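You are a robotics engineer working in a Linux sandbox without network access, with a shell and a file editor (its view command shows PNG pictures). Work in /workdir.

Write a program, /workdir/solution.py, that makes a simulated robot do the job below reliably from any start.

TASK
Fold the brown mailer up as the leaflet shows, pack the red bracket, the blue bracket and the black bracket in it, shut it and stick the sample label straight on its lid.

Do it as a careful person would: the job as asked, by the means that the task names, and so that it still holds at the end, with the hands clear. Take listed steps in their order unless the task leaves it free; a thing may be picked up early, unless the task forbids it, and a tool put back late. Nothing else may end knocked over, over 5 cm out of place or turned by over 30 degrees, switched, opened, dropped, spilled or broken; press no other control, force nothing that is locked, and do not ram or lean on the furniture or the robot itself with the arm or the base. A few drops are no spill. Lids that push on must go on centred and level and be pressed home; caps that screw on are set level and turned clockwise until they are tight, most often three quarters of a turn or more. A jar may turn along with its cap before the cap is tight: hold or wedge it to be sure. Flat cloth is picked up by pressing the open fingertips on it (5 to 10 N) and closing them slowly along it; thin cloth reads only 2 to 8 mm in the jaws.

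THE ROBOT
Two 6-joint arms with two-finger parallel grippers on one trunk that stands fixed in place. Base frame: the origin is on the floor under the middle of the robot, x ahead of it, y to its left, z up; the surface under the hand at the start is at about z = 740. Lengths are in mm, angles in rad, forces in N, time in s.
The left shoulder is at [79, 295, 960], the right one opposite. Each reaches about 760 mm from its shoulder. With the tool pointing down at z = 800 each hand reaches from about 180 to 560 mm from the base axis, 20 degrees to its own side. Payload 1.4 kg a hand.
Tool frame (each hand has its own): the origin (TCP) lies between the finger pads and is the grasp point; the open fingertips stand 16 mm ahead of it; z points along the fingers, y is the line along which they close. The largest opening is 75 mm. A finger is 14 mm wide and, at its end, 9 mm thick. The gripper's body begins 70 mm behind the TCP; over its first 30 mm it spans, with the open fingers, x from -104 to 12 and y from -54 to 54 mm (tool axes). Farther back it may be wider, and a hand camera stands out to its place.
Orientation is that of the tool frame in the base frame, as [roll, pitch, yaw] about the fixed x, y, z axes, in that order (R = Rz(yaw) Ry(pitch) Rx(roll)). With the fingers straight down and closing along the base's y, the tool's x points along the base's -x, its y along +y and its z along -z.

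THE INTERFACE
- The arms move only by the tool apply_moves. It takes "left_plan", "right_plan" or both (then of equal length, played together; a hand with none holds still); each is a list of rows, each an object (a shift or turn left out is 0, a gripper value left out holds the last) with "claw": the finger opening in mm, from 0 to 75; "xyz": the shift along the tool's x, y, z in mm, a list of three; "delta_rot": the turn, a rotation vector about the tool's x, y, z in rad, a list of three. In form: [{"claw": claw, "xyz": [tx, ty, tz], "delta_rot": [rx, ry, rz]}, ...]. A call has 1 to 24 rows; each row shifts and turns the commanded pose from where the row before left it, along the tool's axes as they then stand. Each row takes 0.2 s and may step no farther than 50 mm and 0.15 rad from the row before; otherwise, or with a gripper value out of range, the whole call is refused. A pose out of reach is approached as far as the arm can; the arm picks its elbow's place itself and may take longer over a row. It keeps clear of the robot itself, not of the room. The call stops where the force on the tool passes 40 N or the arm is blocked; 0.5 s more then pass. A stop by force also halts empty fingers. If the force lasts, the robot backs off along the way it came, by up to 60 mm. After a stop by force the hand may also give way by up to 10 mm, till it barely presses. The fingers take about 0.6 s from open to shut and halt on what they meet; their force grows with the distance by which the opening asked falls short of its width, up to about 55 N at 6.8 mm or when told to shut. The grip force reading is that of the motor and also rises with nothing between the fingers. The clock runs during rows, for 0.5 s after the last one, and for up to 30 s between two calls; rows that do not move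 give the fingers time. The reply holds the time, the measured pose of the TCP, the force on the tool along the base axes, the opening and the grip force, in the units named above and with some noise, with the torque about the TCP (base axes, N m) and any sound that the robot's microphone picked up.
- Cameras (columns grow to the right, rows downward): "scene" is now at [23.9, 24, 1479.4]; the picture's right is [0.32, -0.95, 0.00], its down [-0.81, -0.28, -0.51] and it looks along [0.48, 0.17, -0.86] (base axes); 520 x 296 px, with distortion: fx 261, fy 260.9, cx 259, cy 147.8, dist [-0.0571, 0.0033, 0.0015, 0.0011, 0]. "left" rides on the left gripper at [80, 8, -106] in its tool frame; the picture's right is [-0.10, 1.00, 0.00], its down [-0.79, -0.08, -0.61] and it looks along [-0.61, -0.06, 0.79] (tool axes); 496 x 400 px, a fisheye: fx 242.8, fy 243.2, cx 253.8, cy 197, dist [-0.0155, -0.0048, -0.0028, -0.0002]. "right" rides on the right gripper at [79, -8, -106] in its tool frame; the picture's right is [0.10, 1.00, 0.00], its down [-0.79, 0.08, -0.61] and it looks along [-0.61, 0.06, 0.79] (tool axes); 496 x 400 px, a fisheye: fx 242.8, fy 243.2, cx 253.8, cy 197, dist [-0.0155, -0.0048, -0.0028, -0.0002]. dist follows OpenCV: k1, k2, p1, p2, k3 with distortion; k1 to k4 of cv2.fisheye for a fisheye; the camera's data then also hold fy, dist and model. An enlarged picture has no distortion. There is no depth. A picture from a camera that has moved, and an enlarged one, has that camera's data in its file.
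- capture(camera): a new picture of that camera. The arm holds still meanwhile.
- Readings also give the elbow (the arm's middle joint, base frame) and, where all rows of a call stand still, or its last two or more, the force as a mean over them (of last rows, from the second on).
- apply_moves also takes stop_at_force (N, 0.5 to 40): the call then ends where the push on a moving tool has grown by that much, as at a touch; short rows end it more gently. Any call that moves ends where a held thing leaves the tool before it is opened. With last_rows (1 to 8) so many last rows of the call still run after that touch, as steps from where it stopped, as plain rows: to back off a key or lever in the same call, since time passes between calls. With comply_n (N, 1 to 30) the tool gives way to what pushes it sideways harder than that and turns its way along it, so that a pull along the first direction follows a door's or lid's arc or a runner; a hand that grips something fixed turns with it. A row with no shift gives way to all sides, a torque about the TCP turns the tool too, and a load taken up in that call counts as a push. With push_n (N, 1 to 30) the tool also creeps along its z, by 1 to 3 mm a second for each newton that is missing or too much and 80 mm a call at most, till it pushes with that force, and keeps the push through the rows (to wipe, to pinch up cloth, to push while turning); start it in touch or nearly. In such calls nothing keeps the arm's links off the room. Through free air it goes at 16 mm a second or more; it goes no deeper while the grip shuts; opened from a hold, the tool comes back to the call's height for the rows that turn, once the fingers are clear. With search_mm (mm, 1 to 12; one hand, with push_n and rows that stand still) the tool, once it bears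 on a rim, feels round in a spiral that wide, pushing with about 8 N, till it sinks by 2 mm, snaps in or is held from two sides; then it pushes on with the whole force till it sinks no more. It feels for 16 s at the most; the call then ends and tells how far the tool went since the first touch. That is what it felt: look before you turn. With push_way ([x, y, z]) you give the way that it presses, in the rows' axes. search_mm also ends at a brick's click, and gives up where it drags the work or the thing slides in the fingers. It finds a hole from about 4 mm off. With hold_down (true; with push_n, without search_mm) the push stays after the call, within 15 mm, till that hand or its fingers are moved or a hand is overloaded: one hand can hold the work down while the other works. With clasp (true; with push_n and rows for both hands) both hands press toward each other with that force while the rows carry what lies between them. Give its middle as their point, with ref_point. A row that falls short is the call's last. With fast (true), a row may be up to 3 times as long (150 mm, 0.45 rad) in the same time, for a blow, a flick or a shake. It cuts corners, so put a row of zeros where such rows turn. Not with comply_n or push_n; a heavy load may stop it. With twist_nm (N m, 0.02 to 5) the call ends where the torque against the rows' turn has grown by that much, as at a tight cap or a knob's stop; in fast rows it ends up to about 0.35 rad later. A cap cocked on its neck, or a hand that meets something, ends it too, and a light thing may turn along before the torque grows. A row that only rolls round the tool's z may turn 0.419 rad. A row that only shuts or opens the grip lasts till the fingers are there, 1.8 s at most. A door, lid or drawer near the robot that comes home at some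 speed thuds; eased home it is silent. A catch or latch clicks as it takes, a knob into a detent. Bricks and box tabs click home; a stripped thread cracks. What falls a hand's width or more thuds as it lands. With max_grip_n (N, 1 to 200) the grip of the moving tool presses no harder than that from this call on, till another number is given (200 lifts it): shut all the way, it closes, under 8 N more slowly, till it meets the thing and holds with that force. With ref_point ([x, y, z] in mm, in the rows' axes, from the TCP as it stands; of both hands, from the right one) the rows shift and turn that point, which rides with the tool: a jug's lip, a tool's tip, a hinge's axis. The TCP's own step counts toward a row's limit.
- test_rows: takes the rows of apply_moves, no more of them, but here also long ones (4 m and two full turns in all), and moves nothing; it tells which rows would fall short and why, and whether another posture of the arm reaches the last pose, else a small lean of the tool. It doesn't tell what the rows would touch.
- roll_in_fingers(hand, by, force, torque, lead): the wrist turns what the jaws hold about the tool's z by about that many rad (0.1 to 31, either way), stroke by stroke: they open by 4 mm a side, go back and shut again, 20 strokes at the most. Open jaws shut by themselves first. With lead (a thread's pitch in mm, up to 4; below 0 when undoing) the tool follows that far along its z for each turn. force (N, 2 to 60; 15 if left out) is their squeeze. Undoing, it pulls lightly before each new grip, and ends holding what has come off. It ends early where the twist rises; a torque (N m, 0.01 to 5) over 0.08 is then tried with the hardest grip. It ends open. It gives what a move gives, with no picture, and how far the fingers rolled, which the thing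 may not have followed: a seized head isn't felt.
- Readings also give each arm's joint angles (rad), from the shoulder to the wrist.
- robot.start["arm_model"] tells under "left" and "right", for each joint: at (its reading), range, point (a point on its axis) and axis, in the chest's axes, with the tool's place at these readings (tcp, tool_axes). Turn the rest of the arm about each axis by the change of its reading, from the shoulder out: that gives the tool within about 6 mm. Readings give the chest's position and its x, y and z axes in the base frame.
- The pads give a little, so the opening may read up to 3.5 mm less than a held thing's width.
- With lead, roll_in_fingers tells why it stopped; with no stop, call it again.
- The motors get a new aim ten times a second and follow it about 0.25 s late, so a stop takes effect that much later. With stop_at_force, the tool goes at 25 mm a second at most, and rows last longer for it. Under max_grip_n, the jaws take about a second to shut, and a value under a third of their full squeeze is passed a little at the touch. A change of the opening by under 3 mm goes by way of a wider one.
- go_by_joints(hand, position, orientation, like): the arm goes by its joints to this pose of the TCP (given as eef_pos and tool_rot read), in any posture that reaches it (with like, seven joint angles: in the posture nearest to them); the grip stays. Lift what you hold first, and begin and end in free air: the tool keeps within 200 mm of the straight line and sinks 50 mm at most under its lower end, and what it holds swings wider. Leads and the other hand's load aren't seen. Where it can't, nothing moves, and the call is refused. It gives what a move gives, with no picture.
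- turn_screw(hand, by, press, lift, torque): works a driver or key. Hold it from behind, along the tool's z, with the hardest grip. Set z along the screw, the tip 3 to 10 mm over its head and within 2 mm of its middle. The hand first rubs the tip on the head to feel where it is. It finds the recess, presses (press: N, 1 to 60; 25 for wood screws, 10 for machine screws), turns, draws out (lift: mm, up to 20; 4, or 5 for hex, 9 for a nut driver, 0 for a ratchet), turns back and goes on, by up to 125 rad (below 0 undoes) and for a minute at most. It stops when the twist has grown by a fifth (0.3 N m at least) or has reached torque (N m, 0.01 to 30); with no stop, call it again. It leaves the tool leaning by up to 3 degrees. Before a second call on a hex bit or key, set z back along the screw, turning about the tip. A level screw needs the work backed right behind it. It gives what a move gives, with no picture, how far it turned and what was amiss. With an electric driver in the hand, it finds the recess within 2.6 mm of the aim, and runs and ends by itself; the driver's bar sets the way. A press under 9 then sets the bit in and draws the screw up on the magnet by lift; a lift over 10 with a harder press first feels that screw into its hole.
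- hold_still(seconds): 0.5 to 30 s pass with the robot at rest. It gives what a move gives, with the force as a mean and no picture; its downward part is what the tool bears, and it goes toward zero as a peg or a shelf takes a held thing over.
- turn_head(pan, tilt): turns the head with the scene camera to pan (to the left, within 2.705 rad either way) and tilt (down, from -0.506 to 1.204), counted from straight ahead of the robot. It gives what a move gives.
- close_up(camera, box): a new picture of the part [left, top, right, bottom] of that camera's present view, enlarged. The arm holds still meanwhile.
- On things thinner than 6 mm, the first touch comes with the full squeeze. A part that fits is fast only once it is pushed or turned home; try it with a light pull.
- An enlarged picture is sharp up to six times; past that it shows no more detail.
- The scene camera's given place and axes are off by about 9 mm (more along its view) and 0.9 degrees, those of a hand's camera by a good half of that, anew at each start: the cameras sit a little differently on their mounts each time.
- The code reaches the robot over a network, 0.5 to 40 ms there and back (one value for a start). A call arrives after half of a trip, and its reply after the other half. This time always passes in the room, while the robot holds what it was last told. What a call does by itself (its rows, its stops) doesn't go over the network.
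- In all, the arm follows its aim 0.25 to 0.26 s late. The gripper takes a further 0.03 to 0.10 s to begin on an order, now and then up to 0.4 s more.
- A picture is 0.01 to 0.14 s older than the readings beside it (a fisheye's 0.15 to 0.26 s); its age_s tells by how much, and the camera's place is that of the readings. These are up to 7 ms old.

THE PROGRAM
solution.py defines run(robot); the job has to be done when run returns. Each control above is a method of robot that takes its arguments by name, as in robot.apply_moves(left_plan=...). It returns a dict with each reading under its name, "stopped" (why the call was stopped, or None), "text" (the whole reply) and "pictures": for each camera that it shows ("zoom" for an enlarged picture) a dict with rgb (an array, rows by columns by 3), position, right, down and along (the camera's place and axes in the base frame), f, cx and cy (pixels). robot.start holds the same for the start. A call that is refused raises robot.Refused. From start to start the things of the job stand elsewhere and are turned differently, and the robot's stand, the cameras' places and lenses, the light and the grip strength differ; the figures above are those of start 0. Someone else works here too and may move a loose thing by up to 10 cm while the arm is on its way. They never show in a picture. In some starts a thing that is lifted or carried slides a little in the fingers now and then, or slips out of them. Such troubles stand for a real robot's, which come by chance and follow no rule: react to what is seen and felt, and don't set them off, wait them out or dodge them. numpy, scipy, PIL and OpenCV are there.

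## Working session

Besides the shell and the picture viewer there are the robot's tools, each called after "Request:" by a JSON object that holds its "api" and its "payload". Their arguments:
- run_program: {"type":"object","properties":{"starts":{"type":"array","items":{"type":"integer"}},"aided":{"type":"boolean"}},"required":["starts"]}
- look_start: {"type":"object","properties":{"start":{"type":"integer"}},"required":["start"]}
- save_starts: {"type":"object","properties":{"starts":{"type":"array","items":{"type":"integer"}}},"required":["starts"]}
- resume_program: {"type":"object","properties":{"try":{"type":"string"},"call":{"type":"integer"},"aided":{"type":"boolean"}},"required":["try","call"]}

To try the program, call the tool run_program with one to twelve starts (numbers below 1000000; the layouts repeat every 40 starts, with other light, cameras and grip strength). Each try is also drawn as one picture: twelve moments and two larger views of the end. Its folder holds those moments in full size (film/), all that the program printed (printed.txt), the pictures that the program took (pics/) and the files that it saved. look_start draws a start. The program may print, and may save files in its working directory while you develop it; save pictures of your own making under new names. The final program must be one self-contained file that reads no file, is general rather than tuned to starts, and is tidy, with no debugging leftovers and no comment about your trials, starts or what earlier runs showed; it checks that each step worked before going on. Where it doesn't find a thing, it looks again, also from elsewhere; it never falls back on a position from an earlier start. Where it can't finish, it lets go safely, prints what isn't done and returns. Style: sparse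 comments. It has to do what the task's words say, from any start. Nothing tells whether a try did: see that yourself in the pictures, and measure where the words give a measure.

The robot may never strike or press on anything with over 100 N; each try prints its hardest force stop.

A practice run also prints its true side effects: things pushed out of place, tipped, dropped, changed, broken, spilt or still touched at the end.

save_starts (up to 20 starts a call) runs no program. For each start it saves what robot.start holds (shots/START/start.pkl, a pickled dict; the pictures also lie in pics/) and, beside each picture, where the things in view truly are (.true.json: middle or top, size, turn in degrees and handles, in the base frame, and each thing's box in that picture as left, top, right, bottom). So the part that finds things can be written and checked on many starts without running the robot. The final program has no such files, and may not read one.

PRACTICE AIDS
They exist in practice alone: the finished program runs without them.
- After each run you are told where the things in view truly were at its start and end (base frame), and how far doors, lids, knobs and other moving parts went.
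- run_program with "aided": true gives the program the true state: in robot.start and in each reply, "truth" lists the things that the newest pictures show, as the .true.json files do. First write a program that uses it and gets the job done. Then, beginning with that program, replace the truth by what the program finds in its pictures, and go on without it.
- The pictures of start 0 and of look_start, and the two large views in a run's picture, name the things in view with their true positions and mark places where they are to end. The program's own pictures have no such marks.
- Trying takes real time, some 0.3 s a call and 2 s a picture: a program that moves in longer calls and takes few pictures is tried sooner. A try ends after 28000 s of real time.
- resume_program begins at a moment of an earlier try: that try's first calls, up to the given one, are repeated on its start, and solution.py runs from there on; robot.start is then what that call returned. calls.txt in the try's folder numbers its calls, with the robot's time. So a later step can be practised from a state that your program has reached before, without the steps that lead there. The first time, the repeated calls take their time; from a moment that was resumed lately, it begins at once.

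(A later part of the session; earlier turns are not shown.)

Request:
{"api": "run_program", "payload": {"starts": [46,59,49,44,78,42,56,52,40,47,62,76], "aided": true}}

```text
start 46: the program ran to its end; ended at 1529 s after 866 calls; force stops 0; side effects: none; picture: runs/129_start46/film.png
truly, at the start (base frame, mm): brown mailer middle [451.0, 53.0, 741.0], turned -86.0 degrees; red bracket middle [473.0, -246.0, 758.0], turned -1.0 degrees; brown mailer inside top [455.0, 53.0, 743.0], turned -86.0 degrees; blue bracket middle [364.0, -201.0, 758.0], turned 106.0 degrees; black bracket middle [401.0, -269.0, 758.0], turned -48.0 degrees; sample label middle [614.0, -165.0, 815.0], turned -74.0 degrees; pallet bracket middle [420.0, -373.0, 762.0], turned -93.0 degrees; brown mailer front wall middle [367.0, 46.0, 741.0], turned to 0.0 degrees (shut 90.0, open 0.0); pallet bracket middle [420.0, -427.0, 762.0], turned -90.0 degrees; brown mailer left front ear middle [359.0, 161.0, 741.0], turned to -0.0 degrees (shut 90.0, open 0.0); brown mailer right front ear middle [376.0, -68.0, 741.0], turned to -0.0 degrees (shut 90.0, open 0.0); pallet bracket middle [520.0, -373.0, 762.0], turned -88.0 degrees; shallow bracket tray middle [470.0, -427.0, 747.0], turned -90.0 degrees; pallet bracket middle [420.0, -481.0, 762.0], turned -87.0 degrees; brown mailer right inner wall middle [466.0, -134.0, 741.0], turned to 0.0 degrees (shut 90.0, open 0.0); pallet bracket middle [520.0, -427.0, 762.0], turned -92.0 degrees
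truly, at the end (base frame, mm): brown mailer middle [417.0, 108.0, 741.0], turned -89.0 degrees; red bracket middle [473.0, -246.0, 758.0], turned -1.0 degrees; brown mailer inside top [421.0, 108.0, 743.0], turned -89.0 degrees; blue bracket middle [364.0, -201.0, 758.0], turned 106.0 degrees; black bracket middle [401.0, -269.0, 758.0], turned -48.0 degrees; sample label middle [614.0, -165.0, 815.0], turned -74.0 degrees; brown mailer left lid wing middle [488.0, 212.0, 854.0], turned to 0.4 degrees (shut 90.0, open 0.0); brown mailer left inner wall middle [416.0, 212.0, 807.0], turned to 69.6 degrees (shut 90.0, open 0.0); brown mailer left wall top middle [416.0, 237.0, 791.0], turned to 32.1 degrees (shut 90.0, open 0.0); brown mailer left front ear middle [381.0, 200.0, 772.0], turned to 83.6 degrees (shut 90.0, open 0.0); brown mailer tuck flap middle [500.0, 109.0, 933.0], turned to 0.1 degrees (shut 90.0, open 0.0); brown mailer left outer wall middle [416.0, 219.0, 764.0], turned to 51.8 degrees (shut 90.0, open 0.0); pallet bracket middle [420.0, -373.0, 762.0], turned -93.0 degrees; pallet bracket middle [420.0, -427.0, 762.0], turned -90.0 degrees; brown mailer left back ear middle [452.0, 199.0, 772.0], turned to 87.3 degrees (shut 90.0, open 0.0); brown mailer lid middle [489.0, 109.0, 853.0], turned to -0.2 degrees (shut 90.0, open 0.0)
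truly, parts that move: brown mailer front wall turns from 90 (shut) to 0 (open) degrees: 0 at the start, 0 to 146.3 on the way, 82.3 at the end; brown mailer left front ear turns from 90 (shut) to 0 (open) degrees: -0 at the start, -27.6 to 142.5 on the way, 83.6 at the end; brown mailer right front ear turns from 90 (shut) to 0 (open) degrees: -0 at the start, -27.6 to 0.3 on the way, -11.1 at the end; brown mailer right inner wall turns from 90 (shut) to 0 (open) degrees: 0 at the start, -0.1 to 0 on the way, -0.1 at the end; brown mailer right wall top turns from 90 (shut) to 0 (open) degrees: 0 at the start, -0.1 to 0 on the way, -0 at the end; brown mailer left inner wall turns from 90 (shut) to 0 (open) degrees: 0 at the start, -7.5 to 119.9 on the way, 69.6 at the end; brown mailer left wall top turns from 90 (shut) to 0 (open) degrees: 0 at the start, -0.8 to 83 on the way, 32.1 at the end; brown mailer left outer wall turns from 90 (shut) to 0 (open) degrees: -0 at the start, -0.1 to 90.5 on the way, 51.8 at the end

start 59: the program ran to its end; ended at 840 s after 482 calls; force stops 1, the hardest at 40 N; side effects: none; picture: runs/129_start59/film.png
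truly, at the start (base frame, mm): brown mailer middle [438.0, 272.0, 741.0], turned 53.0 degrees; red bracket middle [323.0, 24.0, 758.0], turned -176.0 degrees; brown mailer inside top [435.0, 274.0, 743.0], turned 53.0 degrees; blue bracket middle [432.0, 50.0, 758.0], turned -67.0 degrees; black bracket middle [338.0, -126.0, 758.0], turned 156.0 degrees; sample label middle [495.0, -103.0, 815.0], turned -57.0 degrees; brown mailer left back ear middle [302.0, 231.0, 741.0], turned to 0.0 degrees (shut 90.0, open 0.0); brown mailer left inner wall middle [325.0, 123.0, 741.0], turned to 0.0 degrees (shut 90.0, open 0.0); brown mailer left outer wall middle [364.0, 174.0, 741.0], turned to -0.0 degrees (shut 90.0, open 0.0); brown mailer left lid wing middle [240.0, 292.0, 741.0], turned to 0.0 degrees (shut 90.0, open 0.0); brown mailer back wall middle [370.0, 323.0, 741.0], turned to -0.0 degrees (shut 90.0, open 0.0); brown mailer left wall top middle [344.0, 148.0, 741.0], turned to 0.0 degrees (shut 90.0, open 0.0); pallet bracket middle [370.0, -223.0, 762.0], turned -93.0 degrees; brown mailer lid middle [303.0, 374.0, 741.0], turned to -0.0 degrees (shut 90.0, open 0.0); brown mailer left front ear middle [436.0, 129.0, 741.0], turned to -0.0 degrees (shut 90.0, open 0.0); label feeder middle [531.0, -80.0, 777.0], turned -57.0 degrees
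truly, at the end (base frame, mm): brown mailer middle [387.0, 332.0, 742.0], turned -131.0 degrees; red bracket middle [306.0, -59.0, 758.0], turned -51.0 degrees; brown mailer inside top [390.0, 329.0, 743.0], turned -131.0 degrees; blue bracket middle [422.0, 43.0, 758.0], turned -60.0 degrees; black bracket middle [338.0, -126.0, 758.0], turned 156.0 degrees; sample label middle [495.0, -103.0, 815.0], turned -57.0 degrees; brown mailer front wall middle [343.0, 371.0, 770.0], turned to 85.5 degrees (shut 90.0, open 0.0); brown mailer right front ear middle [264.0, 288.0, 769.0], turned to -9.2 degrees (shut 90.0, open 0.0); pallet bracket middle [370.0, -331.0, 762.0], turned -87.0 degrees; pallet bracket middle [370.0, -277.0, 762.0], turned -90.0 degrees; pallet bracket middle [370.0, -223.0, 762.0], turned -93.0 degrees; brown mailer left front ear middle [416.0, 459.0, 769.0], turned to -9.2 degrees (shut 90.0, open 0.0); brown mailer right outer wall middle [306.0, 240.0, 742.0], turned to -0.0 degrees (shut 90.0, open 0.0); shallow bracket tray middle [420.0, -277.0, 747.0], turned -90.0 degrees; pallet bracket middle [470.0, -331.0, 762.0], turned -89.0 degrees; brown mailer right wall top middle [285.0, 216.0, 742.0], turned to 0.2 degrees (shut 90.0, open 0.0)
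truly, parts that move: brown mailer left back ear turns from 90 (shut) to 0 (open) degrees: 0 at the start, 0 to 1 on the way, 0.9 at the end; brown mailer left inner wall turns from 90 (shut) to 0 (open) degrees: 0 at the start, -0.1 to 0 on the way, -0 at the end; brown mailer left outer wall turns from 90 (shut) to 0 (open) degrees: -0 at the start, -0 to 1 on the way, 0.1 at the end; brown mailer left lid wing turns from 90 (shut) to 0 (open) degrees: 0 at the start, 0 to 0.5 on the way, 0.5 at the end; brown mailer back wall turns from 90 (shut) to 0 (open) degrees: -0 at the start, -0 to 3.9 on the way, 0 at the end; brown mailer left wall top turns from 90 (shut) to 0 (open) degrees: 0 at the start, -0.1 to 0 on the way, -0 at the end; brown mailer lid turns from 90 (shut) to 0 (open) degrees: -0 at the start, -0 to 0.4 on the way, 0.3 at the end; brown mailer left front ear turns from 90 (shut) to 0 (open) degrees: -0 at the start, -21.8 to -0 on the way, -9.2 at the end

start 49: the program ran to its end; ended at 1346 s after 777 calls; force stops 0; side effects: none; picture: runs/129_start49/film.png
truly, at the start (base frame, mm): brown mailer middle [477.0, 277.0, 741.0], turned -74.0 degrees; red bracket middle [448.0, -11.0, 758.0], turned -116.0 degrees; brown mailer inside top [481.0, 278.0, 743.0], turned -74.0 degrees; blue bracket middle [401.0, -157.0, 758.0], turned -39.0 degrees; black bracket middle [646.0, -160.0, 758.0], turned 95.0 degrees; sample label middle [625.0, -52.0, 815.0], turned -94.0 degrees; brown mailer front wall middle [395.0, 254.0, 741.0], turned to 0.0 degrees (shut 90.0, open 0.0); brown mailer right front ear middle [427.0, 144.0, 741.0], turned to -0.0 degrees (shut 90.0, open 0.0); brown mailer left front ear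 middle [365.0, 365.0, 741.0], turned to -0.0 degrees (shut 90.0, open 0.0); brown mailer right outer wall middle [510.0, 159.0, 741.0], turned to -0.0 degrees (shut 90.0, open 0.0); pallet bracket middle [470.0, -273.0, 762.0], turned -93.0 degrees; brown mailer right wall top middle [518.0, 128.0, 741.0], turned to 0.0 degrees (shut 90.0, open 0.0); brown mailer right inner wall middle [527.0, 97.0, 741.0], turned to 0.0 degrees (shut 90.0, open 0.0); brown mailer left outer wall middle [444.0, 395.0, 741.0], turned to -0.0 degrees (shut 90.0, open 0.0); pallet bracket middle [470.0, -327.0, 762.0], turned -90.0 degrees; brown mailer back wall middle [559.0, 300.0, 741.0], turned to -0.0 degrees (shut 90.0, open 0.0)
truly, at the end (base frame, mm): brown mailer middle [452.0, 107.0, 741.0], turned -79.0 degrees; red bracket middle [502.0, -172.0, 758.0], turned -89.0 degrees; brown mailer inside top [456.0, 108.0, 743.0], turned -79.0 degrees; blue bracket middle [401.0, -157.0, 758.0], turned -39.0 degrees; black bracket middle [646.0, -160.0, 758.0], turned 95.0 degrees; sample label middle [625.0, -52.0, 815.0], turned -94.0 degrees; brown mailer left lid wing middle [497.0, 221.0, 855.0], turned to -1.0 degrees (shut 90.0, open 0.0); brown mailer left inner wall middle [432.0, 209.0, 806.0], turned to 70.5 degrees (shut 90.0, open 0.0); brown mailer left wall top middle [427.0, 234.0, 791.0], turned to 31.8 degrees (shut 90.0, open 0.0); brown mailer tuck flap middle [524.0, 121.0, 934.0], turned to -0.0 degrees (shut 90.0, open 0.0); brown mailer left front ear middle [401.0, 191.0, 771.0], turned to 83.9 degrees (shut 90.0, open 0.0); pallet bracket middle [470.0, -327.0, 762.0], turned -90.0 degrees; brown mailer left outer wall middle [431.0, 216.0, 764.0],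 turned to 51.8 degrees (shut 90.0, open 0.0); pallet bracket middle [470.0, -273.0, 762.0], turned -93.0 degrees; pallet bracket middle [470.0, -381.0, 762.0], turned -87.0 degrees; brown mailer left back ear middle [468.0, 202.0, 771.0], turned to 88.2 degrees (shut 90.0, open 0.0)
truly, parts that move: brown mailer front wall turns from 90 (shut) to 0 (open) degrees: 0 at the start, 0 to 145.9 on the way, 86.4 at the end; brown mailer right front ear turns from 90 (shut) to 0 (open) degrees: -0 at the start, -26.3 to -0 on the way, -9.3 at the end; brown mailer left front ear turns from 90 (shut) to 0 (open) degrees: -0 at the start, -26.3 to 142.1 on the way, 83.9 at the end; brown mailer right outer wall turns from 90 (shut) to 0 (open) degrees: -0 at the start, -0 to 3.8 on the way, 0 at the end; brown mailer right wall top turns from 90 (shut) to 0 (open) degrees: 0 at the start, -0.2 to 0.2 on the way, 0.2 at the end; brown mailer right inner wall turns from 90 (shut) to 0 (open) degrees: 0 at the start, -0.1 to 0 on the way, -0 at the end; brown mailer left outer wall turns from 90 (shut) to 0 (open) degrees: -0 at the start, -0 to 90.6 on the way, 51.8 at the end; brown mailer back wall turns from 90 (shut) to 0 (open) degrees: -0 at the start, -0.3 to 146.1 on the way, 85.8 at the end

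start 44: the program ran to its end; ended at 1691 s after 916 calls; force stops 0; side effects: none; picture: runs/129_start44/film.png
truly, at the start (base frame, mm): brown mailer middle [465.0, 251.0, 741.0], turned -92.0 degrees; red bracket middle [360.0, 16.0, 758.0], turned -96.0 degrees; brown mailer inside top [469.0, 250.0, 743.0], turned -92.0 degrees; blue bracket middle [370.0, -50.0, 758.0], turned 73.0 degrees; black bracket middle [460.0, -139.0, 758.0], turned 37.0 degrees; sample label middle [590.0, -102.0, 815.0], turned -70.0 degrees; brown mailer front wall middle [380.0, 254.0, 741.0], turned to 0.0 degrees (shut 90.0, open 0.0); brown mailer right front ear middle [377.0, 139.0, 741.0], turned to -0.0 degrees (shut 90.0, open 0.0); brown mailer right outer wall middle [461.0, 128.0, 741.0], turned to -0.0 degrees (shut 90.0, open 0.0); brown mailer right wall top middle [459.0, 96.0, 741.0], turned to 0.0 degrees (shut 90.0, open 0.0); brown mailer left front ear middle [385.0, 368.0, 741.0], turned to -0.0 degrees (shut 90.0, open 0.0); brown mailer right inner wall middle [458.0, 64.0, 741.0], turned to 0.0 degrees (shut 90.0, open 0.0); pallet bracket middle [420.0, -381.0, 762.0], turned -87.0 degrees; brown mailer back wall middle [550.0, 248.0, 741.0], turned to -0.0 degrees (shut 90.0, open 0.0); brown mailer right back ear middle [545.0, 133.0, 741.0], turned to 0.0 degrees (shut 90.0, open 0.0); pallet bracket middle [420.0, -327.0, 762.0], turned -90.0 degrees
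truly, at the end (base frame, mm): brown mailer middle [406.0, 32.0, 741.0], turned -89.0 degrees; red bracket middle [387.0, -175.0, 758.0], turned -90.0 degrees; brown mailer inside top [410.0, 32.0, 743.0], turned -89.0 degrees; blue bracket middle [387.0, -98.0, 758.0], turned 90.0 degrees; black bracket middle [460.0, -139.0, 758.0], turned 37.0 degrees; sample label middle [590.0, -102.0, 815.0], turned -70.0 degrees; pallet bracket middle [420.0, -327.0, 762.0], turned -90.0 degrees; pallet bracket middle [420.0, -381.0, 762.0], turned -87.0 degrees; pallet bracket middle [420.0, -273.0, 762.0], turned -93.0 degrees; brown mailer left lid wing middle [473.0, 136.0, 855.0], turned to -0.3 degrees (shut 90.0, open 0.0); shallow bracket tray middle [470.0, -327.0, 747.0], turned -90.0 degrees; brown mailer left wall top middle [405.0, 122.0, 800.0], turned to 78.9 degrees (shut 90.0, open 0.0); pallet bracket middle [520.0, -327.0, 762.0], turned -92.0 degrees; pallet bracket middle [520.0, -381.0, 762.0], turned -89.0 degrees; pallet bracket middle [520.0, -273.0, 762.0], turned -88.0 degrees; brown mailer right lid wing middle [479.0, -70.0, 854.0], turned to -10.0 degrees (shut 90.0, open 0.0)
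truly, parts that move: brown mailer front wall turns from 90 (shut) to 0 (open) degrees: 0 at the start, 0 to 145.3 on the way, 91.2 at the end; brown mailer right front ear turns from 90 (shut) to 0 (open) degrees: -0 at the start, -19.8 to 144.1 on the way, 89.5 at the end; brown mailer right outer wall turns from 90 (shut) to 0 (open) degrees: -0 at the start, -0 to 90.7 on the way, 89.6 at the end; brown mailer right wall top turns from 90 (shut) to 0 (open) degrees: 0 at the start, 0 to 94.2 on the way, 79.3 at the end; brown mailer left front ear turns from 90 (shut) to 0 (open) degrees: -0 at the start, -19.8 to 141.2 on the way, 89.5 at the end; brown mailer right inner wall turns from 90 (shut) to 0 (open) degrees: 0 at the start, -4.7 to 110.8 on the way, 99.8 at the end; brown mailer back wall turns from 90 (shut) to 0 (open) degrees: -0 at the start, -0.2 to 146.4 on the way, 84.9 at the end; brown mailer right back ear turns from 90 (shut) to 0 (open) degrees: 0 at the start, -31.9 to 153.3 on the way, 89.6 at the end

start 78: the program ran to its end; ended at 1899 s after 1076 calls; force stops 0; side effects: none; picture: runs/129_start78/film.png
truly, at the start (base frame, mm): brown mailer middle [404.0, 88.0, 741.0], turned -58.0 degrees; red bracket middle [316.0, -170.0, 758.0], turned -11.0 degrees; brown mailer inside top [407.0, 90.0, 743.0], turned -58.0 degrees; blue bracket middle [440.0, -279.0, 758.0], turned -141.0 degrees; black bracket middle [407.0, -167.0, 758.0], turned 7.0 degrees; sample label middle [572.0, -117.0, 815.0], turned -94.0 degrees; brown mailer left front ear middle [272.0, 141.0, 741.0], turned to -0.0 degrees (shut 90.0, open 0.0); brown mailer front wall middle [331.0, 43.0, 741.0], turned to 0.0 degrees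 (shut 90.0, open 0.0); pallet bracket middle [370.0, -373.0, 762.0], turned -93.0 degrees; brown mailer left outer wall middle [339.0, 192.0, 741.0], turned to -0.0 degrees (shut 90.0, open 0.0); brown mailer left wall top middle [322.0, 220.0, 741.0], turned to 0.0 degrees (shut 90.0, open 0.0); pallet bracket middle [470.0, -373.0, 762.0], turned -88.0 degrees; pallet bracket middle [370.0, -427.0, 762.0], turned -90.0 degrees; brown mailer left inner wall middle [305.0, 247.0, 741.0], turned to 0.0 degrees (shut 90.0, open 0.0); shallow bracket tray middle [420.0, -427.0, 747.0], turned -90.0 degrees; brown mailer left back ear middle [415.0, 230.0, 741.0], turned to 0.0 degrees (shut 90.0, open 0.0)
truly, at the end (base frame, mm): brown mailer middle [436.0, -94.0, 741.0], turned -73.0 degrees; sample label middle [572.0, -117.0, 815.0], turned -94.0 degrees; pallet bracket middle [370.0, -373.0, 762.0], turned -93.0 degrees; pallet bracket middle [370.0, -427.0, 762.0], turned -90.0 degrees; pallet bracket middle [370.0, -481.0, 762.0], turned -87.0 degrees; brown mailer right wall top middle [463.0, -180.0, 800.0], turned to 79.6 degrees (shut 90.0, open 0.0); pallet bracket middle [470.0, -373.0, 762.0], turned -88.0 degrees; shallow bracket tray middle [420.0, -427.0, 747.0], turned -90.0 degrees; pallet bracket middle [470.0, -427.0, 762.0], turned -92.0 degrees; brown mailer right outer wall middle [464.0, -183.0, 771.0], turned to 89.6 degrees (shut 90.0, open 0.0); brown mailer right inner wall middle [462.0, -176.0, 772.0], turned to 99.6 degrees (shut 90.0, open 0.0); brown mailer right lid wing middle [463.0, -167.0, 776.0], turned to 102.9 degrees (shut 90.0, open 0.0); pallet bracket middle [470.0, -481.0, 762.0], turned -89.0 degrees; brown mailer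 front wall middle [383.0, -110.0, 770.0], turned to 91.3 degrees (shut 90.0, open 0.0); brown mailer tuck flap middle [387.0, -109.0, 769.0], turned to 84.6 degrees (shut 90.0, open 0.0); brown mailer lid middle [440.0, -93.0, 797.0], turned to 94.7 degrees (shut 90.0, open 0.0)
truly, parts that move: brown mailer left front ear turns from 90 (shut) to 0 (open) degrees: -0 at the start, -27.9 to 146.8 on the way, 89.5 at the end; brown mailer front wall turns from 90 (shut) to 0 (open) degrees: 0 at the start, 0 to 146.9 on the way, 91.3 at the end; brown mailer left outer wall turns from 90 (shut) to 0 (open) degrees: -0 at the start, -0 to 90.5 on the way, 89.6 at the end; brown mailer left wall top turns from 90 (shut) to 0 (open) degrees: 0 at the start, 0 to 90.1 on the way, 81.9 at the end; brown mailer left inner wall turns from 90 (shut) to 0 (open) degrees: 0 at the start, -7.3 to 111.8 on the way, 97.3 at the end; brown mailer left back ear turns from 90 (shut) to 0 (open) degrees: 0 at the start, -24.1 to 150.8 on the way, 89.5 at the end; brown mailer right front ear turns from 90 (shut) to 0 (open) degrees: -0 at the start, -27.9 to 141.9 on the way, 89.5 at the end; brown mailer right inner wall turns from 90 (shut) to 0 (open) degrees: 0 at the start, -8.2 to 104.7 on the way, 99.6 at the end

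start 42: the program ran to its end; ended at 1384 s after 806 calls; force stops 0; side effects: none; picture: runs/129_start42/film.png
truly, at the start (base frame, mm): brown mailer middle [447.0, 358.0, 741.0], turned -94.0 degrees; red bracket middle [392.0, -94.0, 758.0], turned -6.0 degrees; brown mailer inside top [451.0, 358.0, 743.0], turned -94.0 degrees; blue bracket middle [465.0, 75.0, 758.0], turned -50.0 degrees; black bracket middle [352.0, 83.0, 758.0], turned 161.0 degrees; sample label middle [627.0, 105.0, 815.0], turned -123.0 degrees; brown mailer right front ear middle [356.0, 249.0, 741.0], turned to -0.0 degrees (shut 90.0, open 0.0); brown mailer front wall middle [362.0, 363.0, 741.0], turned to 0.0 degrees (shut 90.0, open 0.0); brown mailer right outer wall middle [439.0, 236.0, 741.0], turned to -0.0 degrees (shut 90.0, open 0.0); brown mailer right wall top middle [437.0, 203.0, 741.0], turned to 0.0 degrees (shut 90.0, open 0.0); brown mailer right inner wall middle [435.0, 172.0, 741.0], turned to 0.0 degrees (shut 90.0, open 0.0); brown mailer left front ear middle [371.0, 478.0, 741.0], turned to -0.0 degrees (shut 90.0, open 0.0); pallet bracket middle [420.0, -223.0, 762.0], turned -93.0 degrees; brown mailer right back ear middle [524.0, 238.0, 741.0], turned to 0.0 degrees (shut 90.0, open 0.0); brown mailer left outer wall middle [455.0, 480.0, 741.0], turned to -0.0 degrees (shut 90.0, open 0.0); brown mailer back wall middle [533.0, 352.0, 741.0], turned to -0.0 degrees (shut 90.0, open 0.0)
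truly, at the end (base frame, mm): brown mailer middle [427.0, 209.0, 741.0], turned -73.0 degrees; red bracket middle [392.0, -94.0, 758.0], turned -6.0 degrees; brown mailer inside top [431.0, 210.0, 743.0], turned -73.0 degrees; blue bracket middle [490.0, -113.0, 758.0], turned -90.0 degrees; black bracket middle [333.0, -56.0, 758.0], turned 130.0 degrees; sample label middle [627.0, 105.0, 815.0], turned -123.0 degrees; brown mailer left lid wing middle [467.0, 329.0, 854.0], turned to 0.4 degrees (shut 90.0, open 0.0); brown mailer tuck flap middle [510.0, 235.0, 932.0], turned to 0.0 degrees (shut 90.0, open 0.0); brown mailer left inner wall middle [396.0, 309.0, 807.0], turned to 70.1 degrees (shut 90.0, open 0.0); brown mailer left wall top middle [389.0, 333.0, 790.0], turned to 30.7 degrees (shut 90.0, open 0.0); brown mailer left front ear middle [365.0, 288.0, 772.0], turned to 80.3 degrees (shut 90.0, open 0.0); brown mailer lid middle [498.0, 231.0, 853.0], turned to -0.7 degrees (shut 90.0, open 0.0); brown mailer left outer wall middle [394.0, 315.0, 764.0], turned to 51.5 degrees (shut 90.0, open 0.0); brown mailer left back ear middle [434.0, 308.0, 772.0], turned to 83.0 degrees (shut 90.0, open 0.0); brown mailer front wall middle [370.0, 191.0, 770.0], turned to 81.9 degrees (shut 90.0, open 0.0); pallet bracket middle [420.0, -331.0, 762.0], turned -87.0 degrees
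truly, parts that move: brown mailer right front ear turns from 90 (shut) to 0 (open) degrees: -0 at the start, -28.2 to -0 on the way, -11.5 at the end; brown mailer front wall turns from 90 (shut) to 0 (open) degrees: 0 at the start, 0 to 147.1 on the way, 81.9 at the end; brown mailer right outer wall turns from 90 (shut) to 0 (open) degrees: -0 at the start, -1.4 to 2.8 on the way, 0.4 at the end; brown mailer right wall top turns from 90 (shut) to 0 (open) degrees: 0 at the start, -0.1 to 0.6 on the way, 0.5 at the end; brown mailer right inner wall turns from 90 (shut) to 0 (open) degrees: 0 at the start, -0.1 to 0.3 on the way, 0.3 at the end; brown mailer left front ear turns from 90 (shut) to 0 (open) degrees: -0 at the start, -28.2 to 133.8 on the way, 80.3 at the end; brown mailer right back ear turns from 90 (shut) to 0 (open) degrees: 0 at the start, -29.9 to 12 on the way, -11.4 at the end; brown mailer left outer wall turns from 90 (shut) to 0 (open) degrees: -0 at the start, -0 to 90.5 on the way, 51.5 at the end

start 56: the program ran to its end; ended at 1835 s after 1007 calls; force stops 1, the hardest at 40 N; side effects: none; picture: runs/129_start56/film.png
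truly, at the start (base frame, mm): brown mailer middle [478.0, 246.0, 741.0], turned -131.0 degrees; red bracket middle [532.0, -75.0, 758.0], turned -164.0 degrees; brown mailer inside top [481.0, 243.0, 743.0], turned -131.0 degrees; blue bracket middle [468.0, -211.0, 758.0], turned 18.0 degrees; black bracket middle [440.0, -72.0, 758.0], turned -155.0 degrees; sample label middle [678.0, -155.0, 815.0], turned -101.0 degrees; brown mailer right wall top middle [377.0, 128.0, 741.0], turned to 0.0 degrees (shut 90.0, open 0.0); brown mailer right front ear middle [339.0, 214.0, 741.0], turned to -0.0 degrees (shut 90.0, open 0.0); brown mailer right outer wall middle [398.0, 153.0, 741.0], turned to -0.0 degrees (shut 90.0, open 0.0); brown mailer right inner wall middle [356.0, 104.0, 741.0], turned to 0.0 degrees (shut 90.0, open 0.0); brown mailer right back ear middle [467.0, 104.0, 741.0], turned to 0.0 degrees (shut 90.0, open 0.0); brown mailer front wall middle [413.0, 301.0, 741.0], turned to 0.0 degrees (shut 90.0, open 0.0); brown mailer back wall middle [543.0, 190.0, 741.0], turned to -0.0 degrees (shut 90.0, open 0.0); pallet bracket middle [470.0, -427.0, 762.0], turned -90.0 degrees; pallet bracket middle [470.0, -481.0, 762.0], turned -87.0 degrees; brown mailer right lid wing middle [539.0, 56.0, 741.0], turned to 0.0 degrees (shut 90.0, open 0.0)
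truly, at the end (base frame, mm): brown mailer middle [472.0, -115.0, 741.0], turned -113.0 degrees; sample label middle [678.0, -155.0, 815.0], turned -101.0 degrees; brown mailer right wall top middle [436.0, -198.0, 800.0], turned to 82.3 degrees (shut 90.0, open 0.0); brown mailer right outer wall middle [435.0, -201.0, 771.0], turned to 89.6 degrees (shut 90.0, open 0.0); brown mailer right inner wall middle [438.0, -194.0, 772.0], turned to 97.0 degrees (shut 90.0, open 0.0); brown mailer right lid wing middle [448.0, -189.0, 776.0], turned to 102.8 degrees (shut 90.0, open 0.0); pallet bracket middle [470.0, -373.0, 762.0], turned -93.0 degrees; pallet bracket middle [470.0, -427.0, 762.0], turned -90.0 degrees; brown mailer lid middle [479.0, -118.0, 797.0], turned to 98.3 degrees (shut 90.0, open 0.0); pallet bracket middle [470.0, -481.0, 762.0], turned -87.0 degrees; brown mailer front wall middle [421.0, -93.0, 770.0], turned to 91.3 degrees (shut 90.0, open 0.0); brown mailer tuck flap middle [426.0, -95.0, 769.0], turned to 80.5 degrees (shut 90.0, open 0.0); shallow bracket tray middle [520.0, -427.0, 747.0], turned -90.0 degrees; pallet bracket middle [570.0, -373.0, 762.0], turned -88.0 degrees; brown mailer back wall middle [527.0, -139.0, 771.0], turned to 84.1 degrees (shut 90.0, open 0.0); pallet bracket middle [570.0, -427.0, 762.0], turned -92.0 degrees
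truly, parts that move: brown mailer right wall top turns from 90 (shut) to 0 (open) degrees: 0 at the start, -0.5 to 97.7 on the way, 82.3 at the end; brown mailer right front ear turns from 90 (shut) to 0 (open) degrees: -0 at the start, -27.9 to 144.1 on the way, 89.5 at the end; brown mailer right outer wall turns from 90 (shut) to 0 (open) degrees: -0 at the start, -0.1 to 90.6 on the way, 89.6 at the end; brown mailer right inner wall turns from 90 (shut) to 0 (open) degrees: 0 at the start, -2.7 to 109.1 on the way, 97 at the end; brown mailer right back ear turns from 90 (shut) to 0 (open) degrees: 0 at the start, -31.5 to 148.8 on the way, 89.5 at the end; brown mailer front wall turns from 90 (shut) to 0 (open) degrees: 0 at the start, 0 to 146.8 on the way, 91.3 at the end; brown mailer back wall turns from 90 (shut) to 0 (open) degrees: -0 at the start, -0.1 to 146 on the way, 84.1 at the end; brown mailer right lid wing turns from 90 (shut) to 0 (open) degrees: 0 at the start, -21.3 to 172 on the way, 102.8 at the end

start 52: the program ran to its end; ended at 1362 s after 724 calls; force stops 3, the hardest at 40 N; side effects: none; picture: runs/129_start52/film.png
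truly, at the start (base frame, mm): brown mailer middle [531.0, 77.0, 741.0], turned 11.0 degrees; red bracket middle [478.0, -102.0, 758.0], turned -43.0 degrees; brown mailer inside top [530.0, 81.0, 743.0], turned 11.0 degrees; blue bracket middle [538.0, -336.0, 758.0], turned 37.0 degrees; black bracket middle [399.0, -252.0, 758.0], turned 38.0 degrees; sample label middle [617.0, -220.0, 815.0], turned -89.0 degrees; brown mailer left inner wall middle [347.0, 41.0, 741.0], turned to 0.0 degrees (shut 90.0, open 0.0); brown mailer left back ear middle [402.0, 138.0, 741.0], turned to 0.0 degrees (shut 90.0, open 0.0); brown mailer left wall top middle [379.0, 47.0, 741.0], turned to 0.0 degrees (shut 90.0, open 0.0); brown mailer left outer wall middle [410.0, 54.0, 741.0], turned to -0.0 degrees (shut 90.0, open 0.0); pallet bracket middle [420.0, -531.0, 762.0], turned -87.0 degrees; brown mailer left lid wing middle [396.0, 225.0, 741.0], turned to 0.0 degrees (shut 90.0, open 0.0); pallet bracket middle [420.0, -477.0, 762.0], turned -90.0 degrees; brown mailer left front ear middle [434.0, -28.0, 741.0], turned to -0.0 degrees (shut 90.0, open 0.0); pallet bracket middle [420.0, -423.0, 762.0], turned -93.0 degrees; brown mailer back wall middle [514.0, 161.0, 741.0], turned to -0.0 degrees (shut 90.0, open 0.0)
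truly, at the end (base frame, mm): brown mailer middle [445.0, 107.0, 742.0], turned -91.0 degrees; red bracket middle [478.0, -102.0, 758.0], turned -43.0 degrees; brown mailer inside top [449.0, 107.0, 743.0], turned -91.0 degrees; blue bracket middle [538.0, -336.0, 758.0], turned 37.0 degrees; black bracket middle [399.0, -252.0, 758.0], turned 38.0 degrees; sample label middle [617.0, -220.0, 815.0], turned -89.0 degrees; pallet bracket middle [420.0, -423.0, 762.0], turned -93.0 degrees; brown mailer left front ear middle [382.0, 223.0, 768.0], turned to -5.6 degrees (shut 90.0, open 0.0); pallet bracket middle [420.0, -477.0, 762.0], turned -90.0 degrees; brown mailer left lid wing middle [536.0, 208.0, 851.0], turned to 0.7 degrees (shut 90.0, open 0.0); brown mailer left inner wall middle [449.0, 294.0, 742.0], turned to 0.5 degrees (shut 90.0, open 0.0); pallet bracket middle [420.0, -531.0, 762.0], turned -87.0 degrees; brown mailer left wall top middle [449.0, 262.0, 742.0], turned to 0.4 degrees (shut 90.0, open 0.0); pallet bracket middle [520.0, -423.0, 762.0], turned -88.0 degrees; shallow bracket tray middle [470.0, -477.0, 747.0], turned -90.0 degrees; brown mailer tuck flap middle [556.0, 105.0, 927.0], turned to 0.0 degrees (shut 90.0, open 0.0)
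truly, parts that move: brown mailer left inner wall turns from 90 (shut) to 0 (open) degrees: 0 at the start, 0 to 1 on the way, 0.5 at the end; brown mailer left back ear turns from 90 (shut) to 0 (open) degrees: 0 at the start, -24.9 to 0.4 on the way, -10.6 at the end; brown mailer left wall top turns from 90 (shut) to 0 (open) degrees: 0 at the start, -0.1 to 0.9 on the way, 0.4 at the end; brown mailer left outer wall turns from 90 (shut) to 0 (open) degrees: -0 at the start, -0 to 4 on the way, -0 at the end; brown mailer left lid wing turns from 90 (shut) to 0 (open) degrees: 0 at the start, 0 to 1.2 on the way, 0.7 at the end; brown mailer left front ear turns from 90 (shut) to 0 (open) degrees: -0 at the start, -20.7 to 0.6 on the way, -5.6 at the end; brown mailer back wall turns from 90 (shut) to 0 (open) degrees: -0 at the start, -0.3 to 146.7 on the way, 73.7 at the end; brown mailer tuck flap turns from 90 (shut) to 0 (open) degrees: -0 at the start, -0 to -0 on the way, 0 at the end

start 40: the program ran to its end; ended at 1492 s after 816 calls; force stops 1, the hardest at 40 N; side effects: none; picture: runs/129_start40/film.png
truly, at the start (base frame, mm): brown mailer middle [455.0, 314.0, 741.0], turned -106.0 degrees; red bracket middle [673.0, -123.0, 758.0], turned -148.0 degrees; brown mailer inside top [459.0, 313.0, 743.0], turned -106.0 degrees; blue bracket middle [384.0, 12.0, 758.0], turned -72.0 degrees; black bracket middle [460.0, -182.0, 758.0], turned 123.0 degrees; sample label middle [463.0, -66.0, 815.0], turned -83.0 degrees; brown mailer right front ear middle [342.0, 228.0, 741.0], turned to -0.0 degrees (shut 90.0, open 0.0); brown mailer right outer wall middle [421.0, 197.0, 741.0], turned to -0.0 degrees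 (shut 90.0, open 0.0); brown mailer front wall middle [373.0, 338.0, 741.0], turned to 0.0 degrees (shut 90.0, open 0.0); brown mailer right wall top middle [411.0, 166.0, 741.0], turned to 0.0 degrees (shut 90.0, open 0.0); pallet bracket middle [420.0, -381.0, 762.0], turned -87.0 degrees; brown mailer right inner wall middle [402.0, 135.0, 741.0], turned to 0.0 degrees (shut 90.0, open 0.0); pallet bracket middle [420.0, -327.0, 762.0], turned -90.0 degrees; brown mailer right back ear middle [503.0, 180.0, 741.0], turned to 0.0 degrees (shut 90.0, open 0.0); brown mailer back wall middle [537.0, 290.0, 741.0], turned to -0.0 degrees (shut 90.0, open 0.0); pallet bracket middle [420.0, -273.0, 762.0], turned -93.0 degrees
truly, at the end (base frame, mm): brown mailer middle [365.0, 226.0, 741.0], turned -90.0 degrees; red bracket middle [673.0, -123.0, 758.0], turned -148.0 degrees; brown mailer inside top [369.0, 226.0, 743.0], turned -90.0 degrees; blue bracket middle [358.0, -138.0, 758.0], turned -91.0 degrees; black bracket middle [460.0, -182.0, 758.0], turned 123.0 degrees; sample label middle [463.0, -66.0, 815.0], turned -83.0 degrees; brown mailer tuck flap middle [441.0, 226.0, 934.0], turned to -1.4 degrees (shut 90.0, open 0.0); brown mailer left lid wing middle [432.0, 330.0, 855.0], turned to 0.7 degrees (shut 90.0, open 0.0); brown mailer lid middle [432.0, 226.0, 854.0], turned to -1.5 degrees (shut 90.0, open 0.0); brown mailer left wall top middle [365.0, 317.0, 799.0], turned to 91.3 degrees (shut 90.0, open 0.0); brown mailer left front ear middle [332.0, 316.0, 771.0], turned to 89.5 degrees (shut 90.0, open 0.0); brown mailer left outer wall middle [365.0, 320.0, 771.0], turned to 89.5 degrees (shut 90.0, open 0.0); brown mailer left inner wall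 middle [365.0, 313.0, 771.0], turned to 89.0 degrees (shut 90.0, open 0.0); brown mailer left back ear middle [399.0, 316.0, 771.0], turned to 89.5 degrees (shut 90.0, open 0.0); brown mailer front wall middle [307.0, 226.0, 770.0], turned to 86.5 degrees (shut 90.0, open 0.0); brown mailer right lid wing middle [435.0, 123.0, 855.0], turned to -8.4 degrees (shut 90.0, open 0.0)
truly, parts that move: brown mailer right front ear turns from 90 (shut) to 0 (open) degrees: -0 at the start, -24 to 143.3 on the way, 92.1 at the end; brown mailer right outer wall turns from 90 (shut) to 0 (open) degrees: -0 at the start, -4.7 to 70.2 on the way, 1.4 at the end; brown mailer front wall turns from 90 (shut) to 0 (open) degrees: 0 at the start, 0 to 145 on the way, 86.5 at the end; brown mailer right wall top turns from 90 (shut) to 0 (open) degrees: 0 at the start, -0.8 to 156.2 on the way, 126.8 at the end; brown mailer right inner wall turns from 90 (shut) to 0 (open) degrees: 0 at the start, -8 to 55.6 on the way, 55.6 at the end; brown mailer right back ear turns from 90 (shut) to 0 (open) degrees: 0 at the start, -30.9 to 155.5 on the way, 92.1 at the end; brown mailer back wall turns from 90 (shut) to 0 (open) degrees: -0 at the start, -0.3 to 146.6 on the way, 85.4 at the end; brown mailer left front ear turns from 90 (shut) to 0 (open) degrees: -0 at the start, -24 to 143.7 on the way, 89.5 at the end

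start 47: the program ran to its end; ended at 1633 s after 927 calls; force stops 1, the hardest at 40 N; side effects: none; picture: runs/129_start47/film.png
truly, at the start (base frame, mm): brown mailer middle [503.0, 136.0, 741.0], turned -20.0 degrees; red bracket middle [361.0, 7.0, 758.0], turned 73.0 degrees; brown mailer inside top [504.0, 139.0, 743.0], turned -20.0 degrees; blue bracket middle [453.0, -27.0, 758.0], turned 80.0 degrees; black bracket middle [357.0, -282.0, 758.0], turned 65.0 degrees; sample label middle [458.0, -154.0, 815.0], turned -122.0 degrees; brown mailer left front ear middle [366.0, 96.0, 741.0], turned to -0.0 degrees (shut 90.0, open 0.0); brown mailer left inner wall middle [328.0, 200.0, 741.0], turned to 0.0 degrees (shut 90.0, open 0.0); brown mailer left wall top middle [358.0, 189.0, 741.0], turned to 0.0 degrees (shut 90.0, open 0.0); brown mailer left outer wall middle [388.0, 178.0, 741.0], turned to -0.0 degrees (shut 90.0, open 0.0); label feeder middle [494.0, -176.0, 777.0], turned -122.0 degrees; brown mailer left back ear middle [424.0, 254.0, 741.0], turned to 0.0 degrees (shut 90.0, open 0.0); brown mailer front wall middle [474.0, 56.0, 741.0], turned to 0.0 degrees (shut 90.0, open 0.0); brown mailer back wall middle [532.0, 216.0, 741.0], turned to -0.0 degrees (shut 90.0, open 0.0); pallet bracket middle [420.0, -373.0, 762.0], turned -93.0 degrees; brown mailer left lid wing middle [465.0, 331.0, 741.0], turned to 0.0 degrees (shut 90.0, open 0.0)
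truly, at the end (base frame, mm): brown mailer middle [424.0, 200.0, 741.0], turned -107.0 degrees; red bracket middle [346.0, -141.0, 758.0], turned 89.0 degrees; brown mailer inside top [428.0, 199.0, 743.0], turned -107.0 degrees; blue bracket middle [384.0, -60.0, 758.0], turned 87.0 degrees; black bracket middle [357.0, -282.0, 758.0], turned 65.0 degrees; sample label middle [458.0, -154.0, 815.0], turned -122.0 degrees; brown mailer tuck flap middle [501.0, 176.0, 933.0], turned to -0.0 degrees (shut 90.0, open 0.0); brown mailer left wall top middle [451.0, 286.0, 800.0], turned to 76.4 degrees (shut 90.0, open 0.0); brown mailer left lid wing middle [522.0, 278.0, 855.0], turned to 0.7 degrees (shut 90.0, open 0.0); brown mailer left front ear middle [422.0, 295.0, 769.0], turned to 89.5 degrees (shut 90.0, open 0.0); brown mailer lid middle [492.0, 179.0, 854.0], turned to -0.7 degrees (shut 90.0, open 0.0); brown mailer front wall middle [371.0, 217.0, 770.0], turned to 91.3 degrees (shut 90.0, open 0.0); pallet bracket middle [420.0, -373.0, 762.0], turned -93.0 degrees; brown mailer left inner wall middle [450.0, 283.0, 773.0], turned to 103.8 degrees (shut 90.0, open 0.0); brown mailer left outer wall middle [452.0, 289.0, 771.0], turned to 89.8 degrees (shut 90.0, open 0.0); pallet bracket middle [420.0, -427.0, 762.0], turned -90.0 degrees
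truly, parts that move: brown mailer left front ear turns from 90 (shut) to 0 (open) degrees: -0 at the start, -25.3 to 153.8 on the way, 89.5 at the end; brown mailer left inner wall turns from 90 (shut) to 0 (open) degrees: 0 at the start, -12.6 to 121 on the way, 103.8 at the end; brown mailer left wall top turns from 90 (shut) to 0 (open) degrees: 0 at the start, -5.8 to 139.1 on the way, 76.4 at the end; brown mailer left outer wall turns from 90 (shut) to 0 (open) degrees: -0 at the start, -0 to 98.8 on the way, 89.8 at the end; brown mailer left back ear turns from 90 (shut) to 0 (open) degrees: 0 at the start, -24.6 to 154 on the way, 89.5 at the end; brown mailer front wall turns from 90 (shut) to 0 (open) degrees: 0 at the start, 0 to 145.5 on the way, 91.3 at the end; brown mailer back wall turns from 90 (shut) to 0 (open) degrees: -0 at the start, -0.2 to 146.6 on the way, 83.4 at the end; brown mailer left lid wing turns from 90 (shut) to 0 (open) degrees: 0 at the start, 0 to 1.4 on the way, 0.7 at the end

start 62: the program ran to its end; ended at 1408 s after 842 calls; force stops 0; side effects: none; picture: runs/129_start62/film.png
truly, at the start (base frame, mm): brown mailer middle [376.0, 210.0, 741.0], turned -119.0 degrees; red bracket middle [341.0, -170.0, 758.0], turned -79.0 degrees; brown mailer inside top [379.0, 208.0, 743.0], turned -119.0 degrees; blue bracket middle [429.0, -232.0, 758.0], turned -17.0 degrees; black bracket middle [323.0, -75.0, 758.0], turned -169.0 degrees; sample label middle [561.0, -126.0, 815.0], turned -76.0 degrees; pallet bracket middle [370.0, -431.0, 762.0], turned -87.0 degrees; pallet bracket middle [370.0, -377.0, 762.0], turned -90.0 degrees; brown mailer right outer wall middle [316.0, 103.0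, 741.0], turned to -0.0 degrees (shut 90.0, open 0.0); pallet bracket middle [470.0, -431.0, 762.0], turned -89.0 degrees; brown mailer right wall top middle [300.0, 75.0, 741.0], turned to 0.0 degrees (shut 90.0, open 0.0); brown mailer right front ear middle [246.0, 151.0, 741.0], turned to -0.0 degrees (shut 90.0, open 0.0); brown mailer right inner wall middle [284.0, 47.0, 741.0], turned to 0.0 degrees (shut 90.0, open 0.0); shallow bracket tray middle [420.0, -377.0, 747.0], turned -90.0 degrees; brown mailer right back ear middle [393.0, 68.0, 741.0], turned to 0.0 degrees (shut 90.0, open 0.0); pallet bracket middle [470.0, -377.0, 762.0], turned -92.0 degrees
truly, at the end (base frame, mm): brown mailer middle [451.0, 100.0, 741.0], turned -86.0 degrees; red bracket middle [341.0, -170.0, 758.0], turned -79.0 degrees; brown mailer inside top [455.0, 101.0, 743.0], turned -86.0 degrees; blue bracket middle [429.0, -232.0, 758.0], turned -17.0 degrees; black bracket middle [323.0, -75.0, 758.0], turned -169.0 degrees; sample label middle [561.0, -126.0, 815.0], turned -76.0 degrees; brown mailer left inner wall middle [444.0, 204.0, 805.0], turned to 70.6 degrees (shut 90.0, open 0.0); brown mailer left lid wing middle [515.0, 209.0, 854.0], turned to 0.5 degrees (shut 90.0, open 0.0); brown mailer left wall top middle [442.0, 229.0, 791.0], turned to 34.3 degrees (shut 90.0, open 0.0); pallet bracket middle [370.0, -323.0, 762.0], turned -93.0 degrees; pallet bracket middle [370.0, -377.0, 762.0], turned -90.0 degrees; brown mailer left front ear middle [409.0, 191.0, 772.0], turned to 80.9 degrees (shut 90.0, open 0.0); pallet bracket middle [370.0, -431.0, 762.0], turned -87.0 degrees; brown mailer tuck flap middle [534.0, 107.0, 933.0], turned to -0.0 degrees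 (shut 90.0, open 0.0); brown mailer left outer wall middle [443.0, 212.0, 764.0], turned to 51.8 degrees (shut 90.0, open 0.0); shallow bracket tray middle [420.0, -377.0, 747.0], turned -90.0 degrees
truly, parts that move: brown mailer right outer wall turns from 90 (shut) to 0 (open) degrees: -0 at the start, -0.2 to 1.1 on the way, 0.7 at the end; brown mailer right wall top turns from 90 (shut) to 0 (open) degrees: 0 at the start, -0.1 to 0.1 on the way, 0 at the end; brown mailer right front ear turns from 90 (shut) to 0 (open) degrees: -0 at the start, -20.6 to -0 on the way, -8.6 at the end; brown mailer right inner wall turns from 90 (shut) to 0 (open) degrees: 0 at the start, -0.1 to 0 on the way, -0.1 at the end; brown mailer right back ear turns from 90 (shut) to 0 (open) degrees: 0 at the start, -29.3 to 12.5 on the way, -10.8 at the end; brown mailer left front ear turns from 90 (shut) to 0 (open) degrees: -0 at the start, -20.6 to 136.4 on the way, 80.9 at the end; brown mailer front wall turns from 90 (shut) to 0 (open) degrees: 0 at the start, 0 to 143.8 on the way, 82.4 at the end; brown mailer left outer wall turns from 90 (shut) to 0 (open) degrees: -0 at the start, -0 to 90.5 on the way, 51.8 at the end

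start 76: the program ran to its end; ended at 1450 s after 843 calls; force stops 2, the hardest at 47 N; side effects: none; picture: runs/129_start76/film.png
truly, at the start (base frame, mm): brown mailer middle [458.0, 269.0, 741.0], turned -71.0 degrees; red bracket middle [422.0, -191.0, 758.0], turned 90.0 degrees; brown mailer inside top [462.0, 270.0, 743.0], turned -71.0 degrees; blue bracket middle [647.0, 26.0, 758.0], turned 36.0 degrees; black bracket middle [378.0, -39.0, 758.0], turned -154.0 degrees; sample label middle [601.0, -104.0, 815.0], turned -82.0 degrees; brown mailer front wall middle [378.0, 241.0, 741.0], turned to 0.0 degrees (shut 90.0, open 0.0); brown mailer right front ear middle [416.0, 133.0, 741.0], turned to -0.0 degrees (shut 90.0, open 0.0); brown mailer right outer wall middle [498.0, 153.0, 741.0], turned to -0.0 degrees (shut 90.0, open 0.0); brown mailer right wall top middle [509.0, 122.0, 741.0], turned to 0.0 degrees (shut 90.0, open 0.0); brown mailer left front ear middle [341.0, 350.0, 741.0], turned to -0.0 degrees (shut 90.0, open 0.0); brown mailer right inner wall middle [519.0, 92.0, 741.0], turned to 0.0 degrees (shut 90.0, open 0.0); brown mailer back wall middle [539.0, 296.0, 741.0], turned to -0.0 degrees (shut 90.0, open 0.0); brown mailer left outer wall middle [418.0, 384.0, 741.0], turned to -0.0 degrees (shut 90.0, open 0.0); brown mailer right back ear middle [575.0, 187.0, 741.0], turned to 0.0 degrees (shut 90.0, open 0.0); pallet bracket middle [470.0, -381.0, 762.0], turned -87.0 degrees
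truly, at the end (base frame, mm): brown mailer middle [446.0, 129.0, 741.0], turned -78.0 degrees; red bracket middle [422.0, -191.0, 758.0], turned 90.0 degrees; brown mailer inside top [450.0, 129.0, 743.0], turned -78.0 degrees; blue bracket middle [657.0, 19.0, 758.0], turned 36.0 degrees; black bracket middle [378.0, -39.0, 758.0], turned -154.0 degrees; sample label middle [601.0, -104.0, 815.0], turned -82.0 degrees; brown mailer left lid wing middle [496.0, 244.0, 854.0], turned to 0.5 degrees (shut 90.0, open 0.0); brown mailer left inner wall middle [425.0, 230.0, 806.0], turned to 69.8 degrees (shut 90.0, open 0.0); brown mailer left wall top middle [420.0, 255.0, 791.0], turned to 34.0 degrees (shut 90.0, open 0.0); brown mailer tuck flap middle [527.0, 145.0, 933.0], turned to 0.1 degrees (shut 90.0, open 0.0); brown mailer left front ear middle [393.0, 212.0, 772.0], turned to 84.8 degrees (shut 90.0, open 0.0); brown mailer left outer wall middle [424.0, 238.0, 764.0], turned to 51.9 degrees (shut 90.0, open 0.0); brown mailer left back ear middle [463.0, 226.0, 772.0], turned to 85.5 degrees (shut 90.0, open 0.0); brown mailer lid middle [516.0, 143.0, 853.0], turned to -0.1 degrees (shut 90.0, open 0.0); pallet bracket middle [470.0, -327.0, 762.0], turned -90.0 degrees; pallet bracket middle [470.0, -273.0, 762.0], turned -93.0 degrees
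truly, parts that move: brown mailer front wall turns from 90 (shut) to 0 (open) degrees: 0 at the start, 0 to 142.5 on the way, 82.3 at the end; brown mailer right front ear turns from 90 (shut) to 0 (open) degrees: -0 at the start, -12.9 to -0 on the way, -0.4 at the end; brown mailer right outer wall turns from 90 (shut) to 0 (open) degrees: -0 at the start, -0.4 to 1.5 on the way, 0.4 at the end; brown mailer right wall top turns from 90 (shut) to 0 (open) degrees: 0 at the start, -0.2 to 0.2 on the way, 0.2 at the end; brown mailer left front ear turns from 90 (shut) to 0 (open) degrees: -0 at the start, -12.9 to 144.5 on the way, 84.8 at the end; brown mailer right inner wall turns from 90 (shut) to 0 (open) degrees: 0 at the start, 0 to 0.2 on the way, -0 at the end; brown mailer back wall turns from 90 (shut) to 0 (open) degrees: -0 at the start, -0.8 to 145.2 on the way, 82.3 at the end; brown mailer left outer wall turns from 90 (shut) to 0 (open) degrees: -0 at the start, -0 to 90.6 on the way, 51.9 at the end
```

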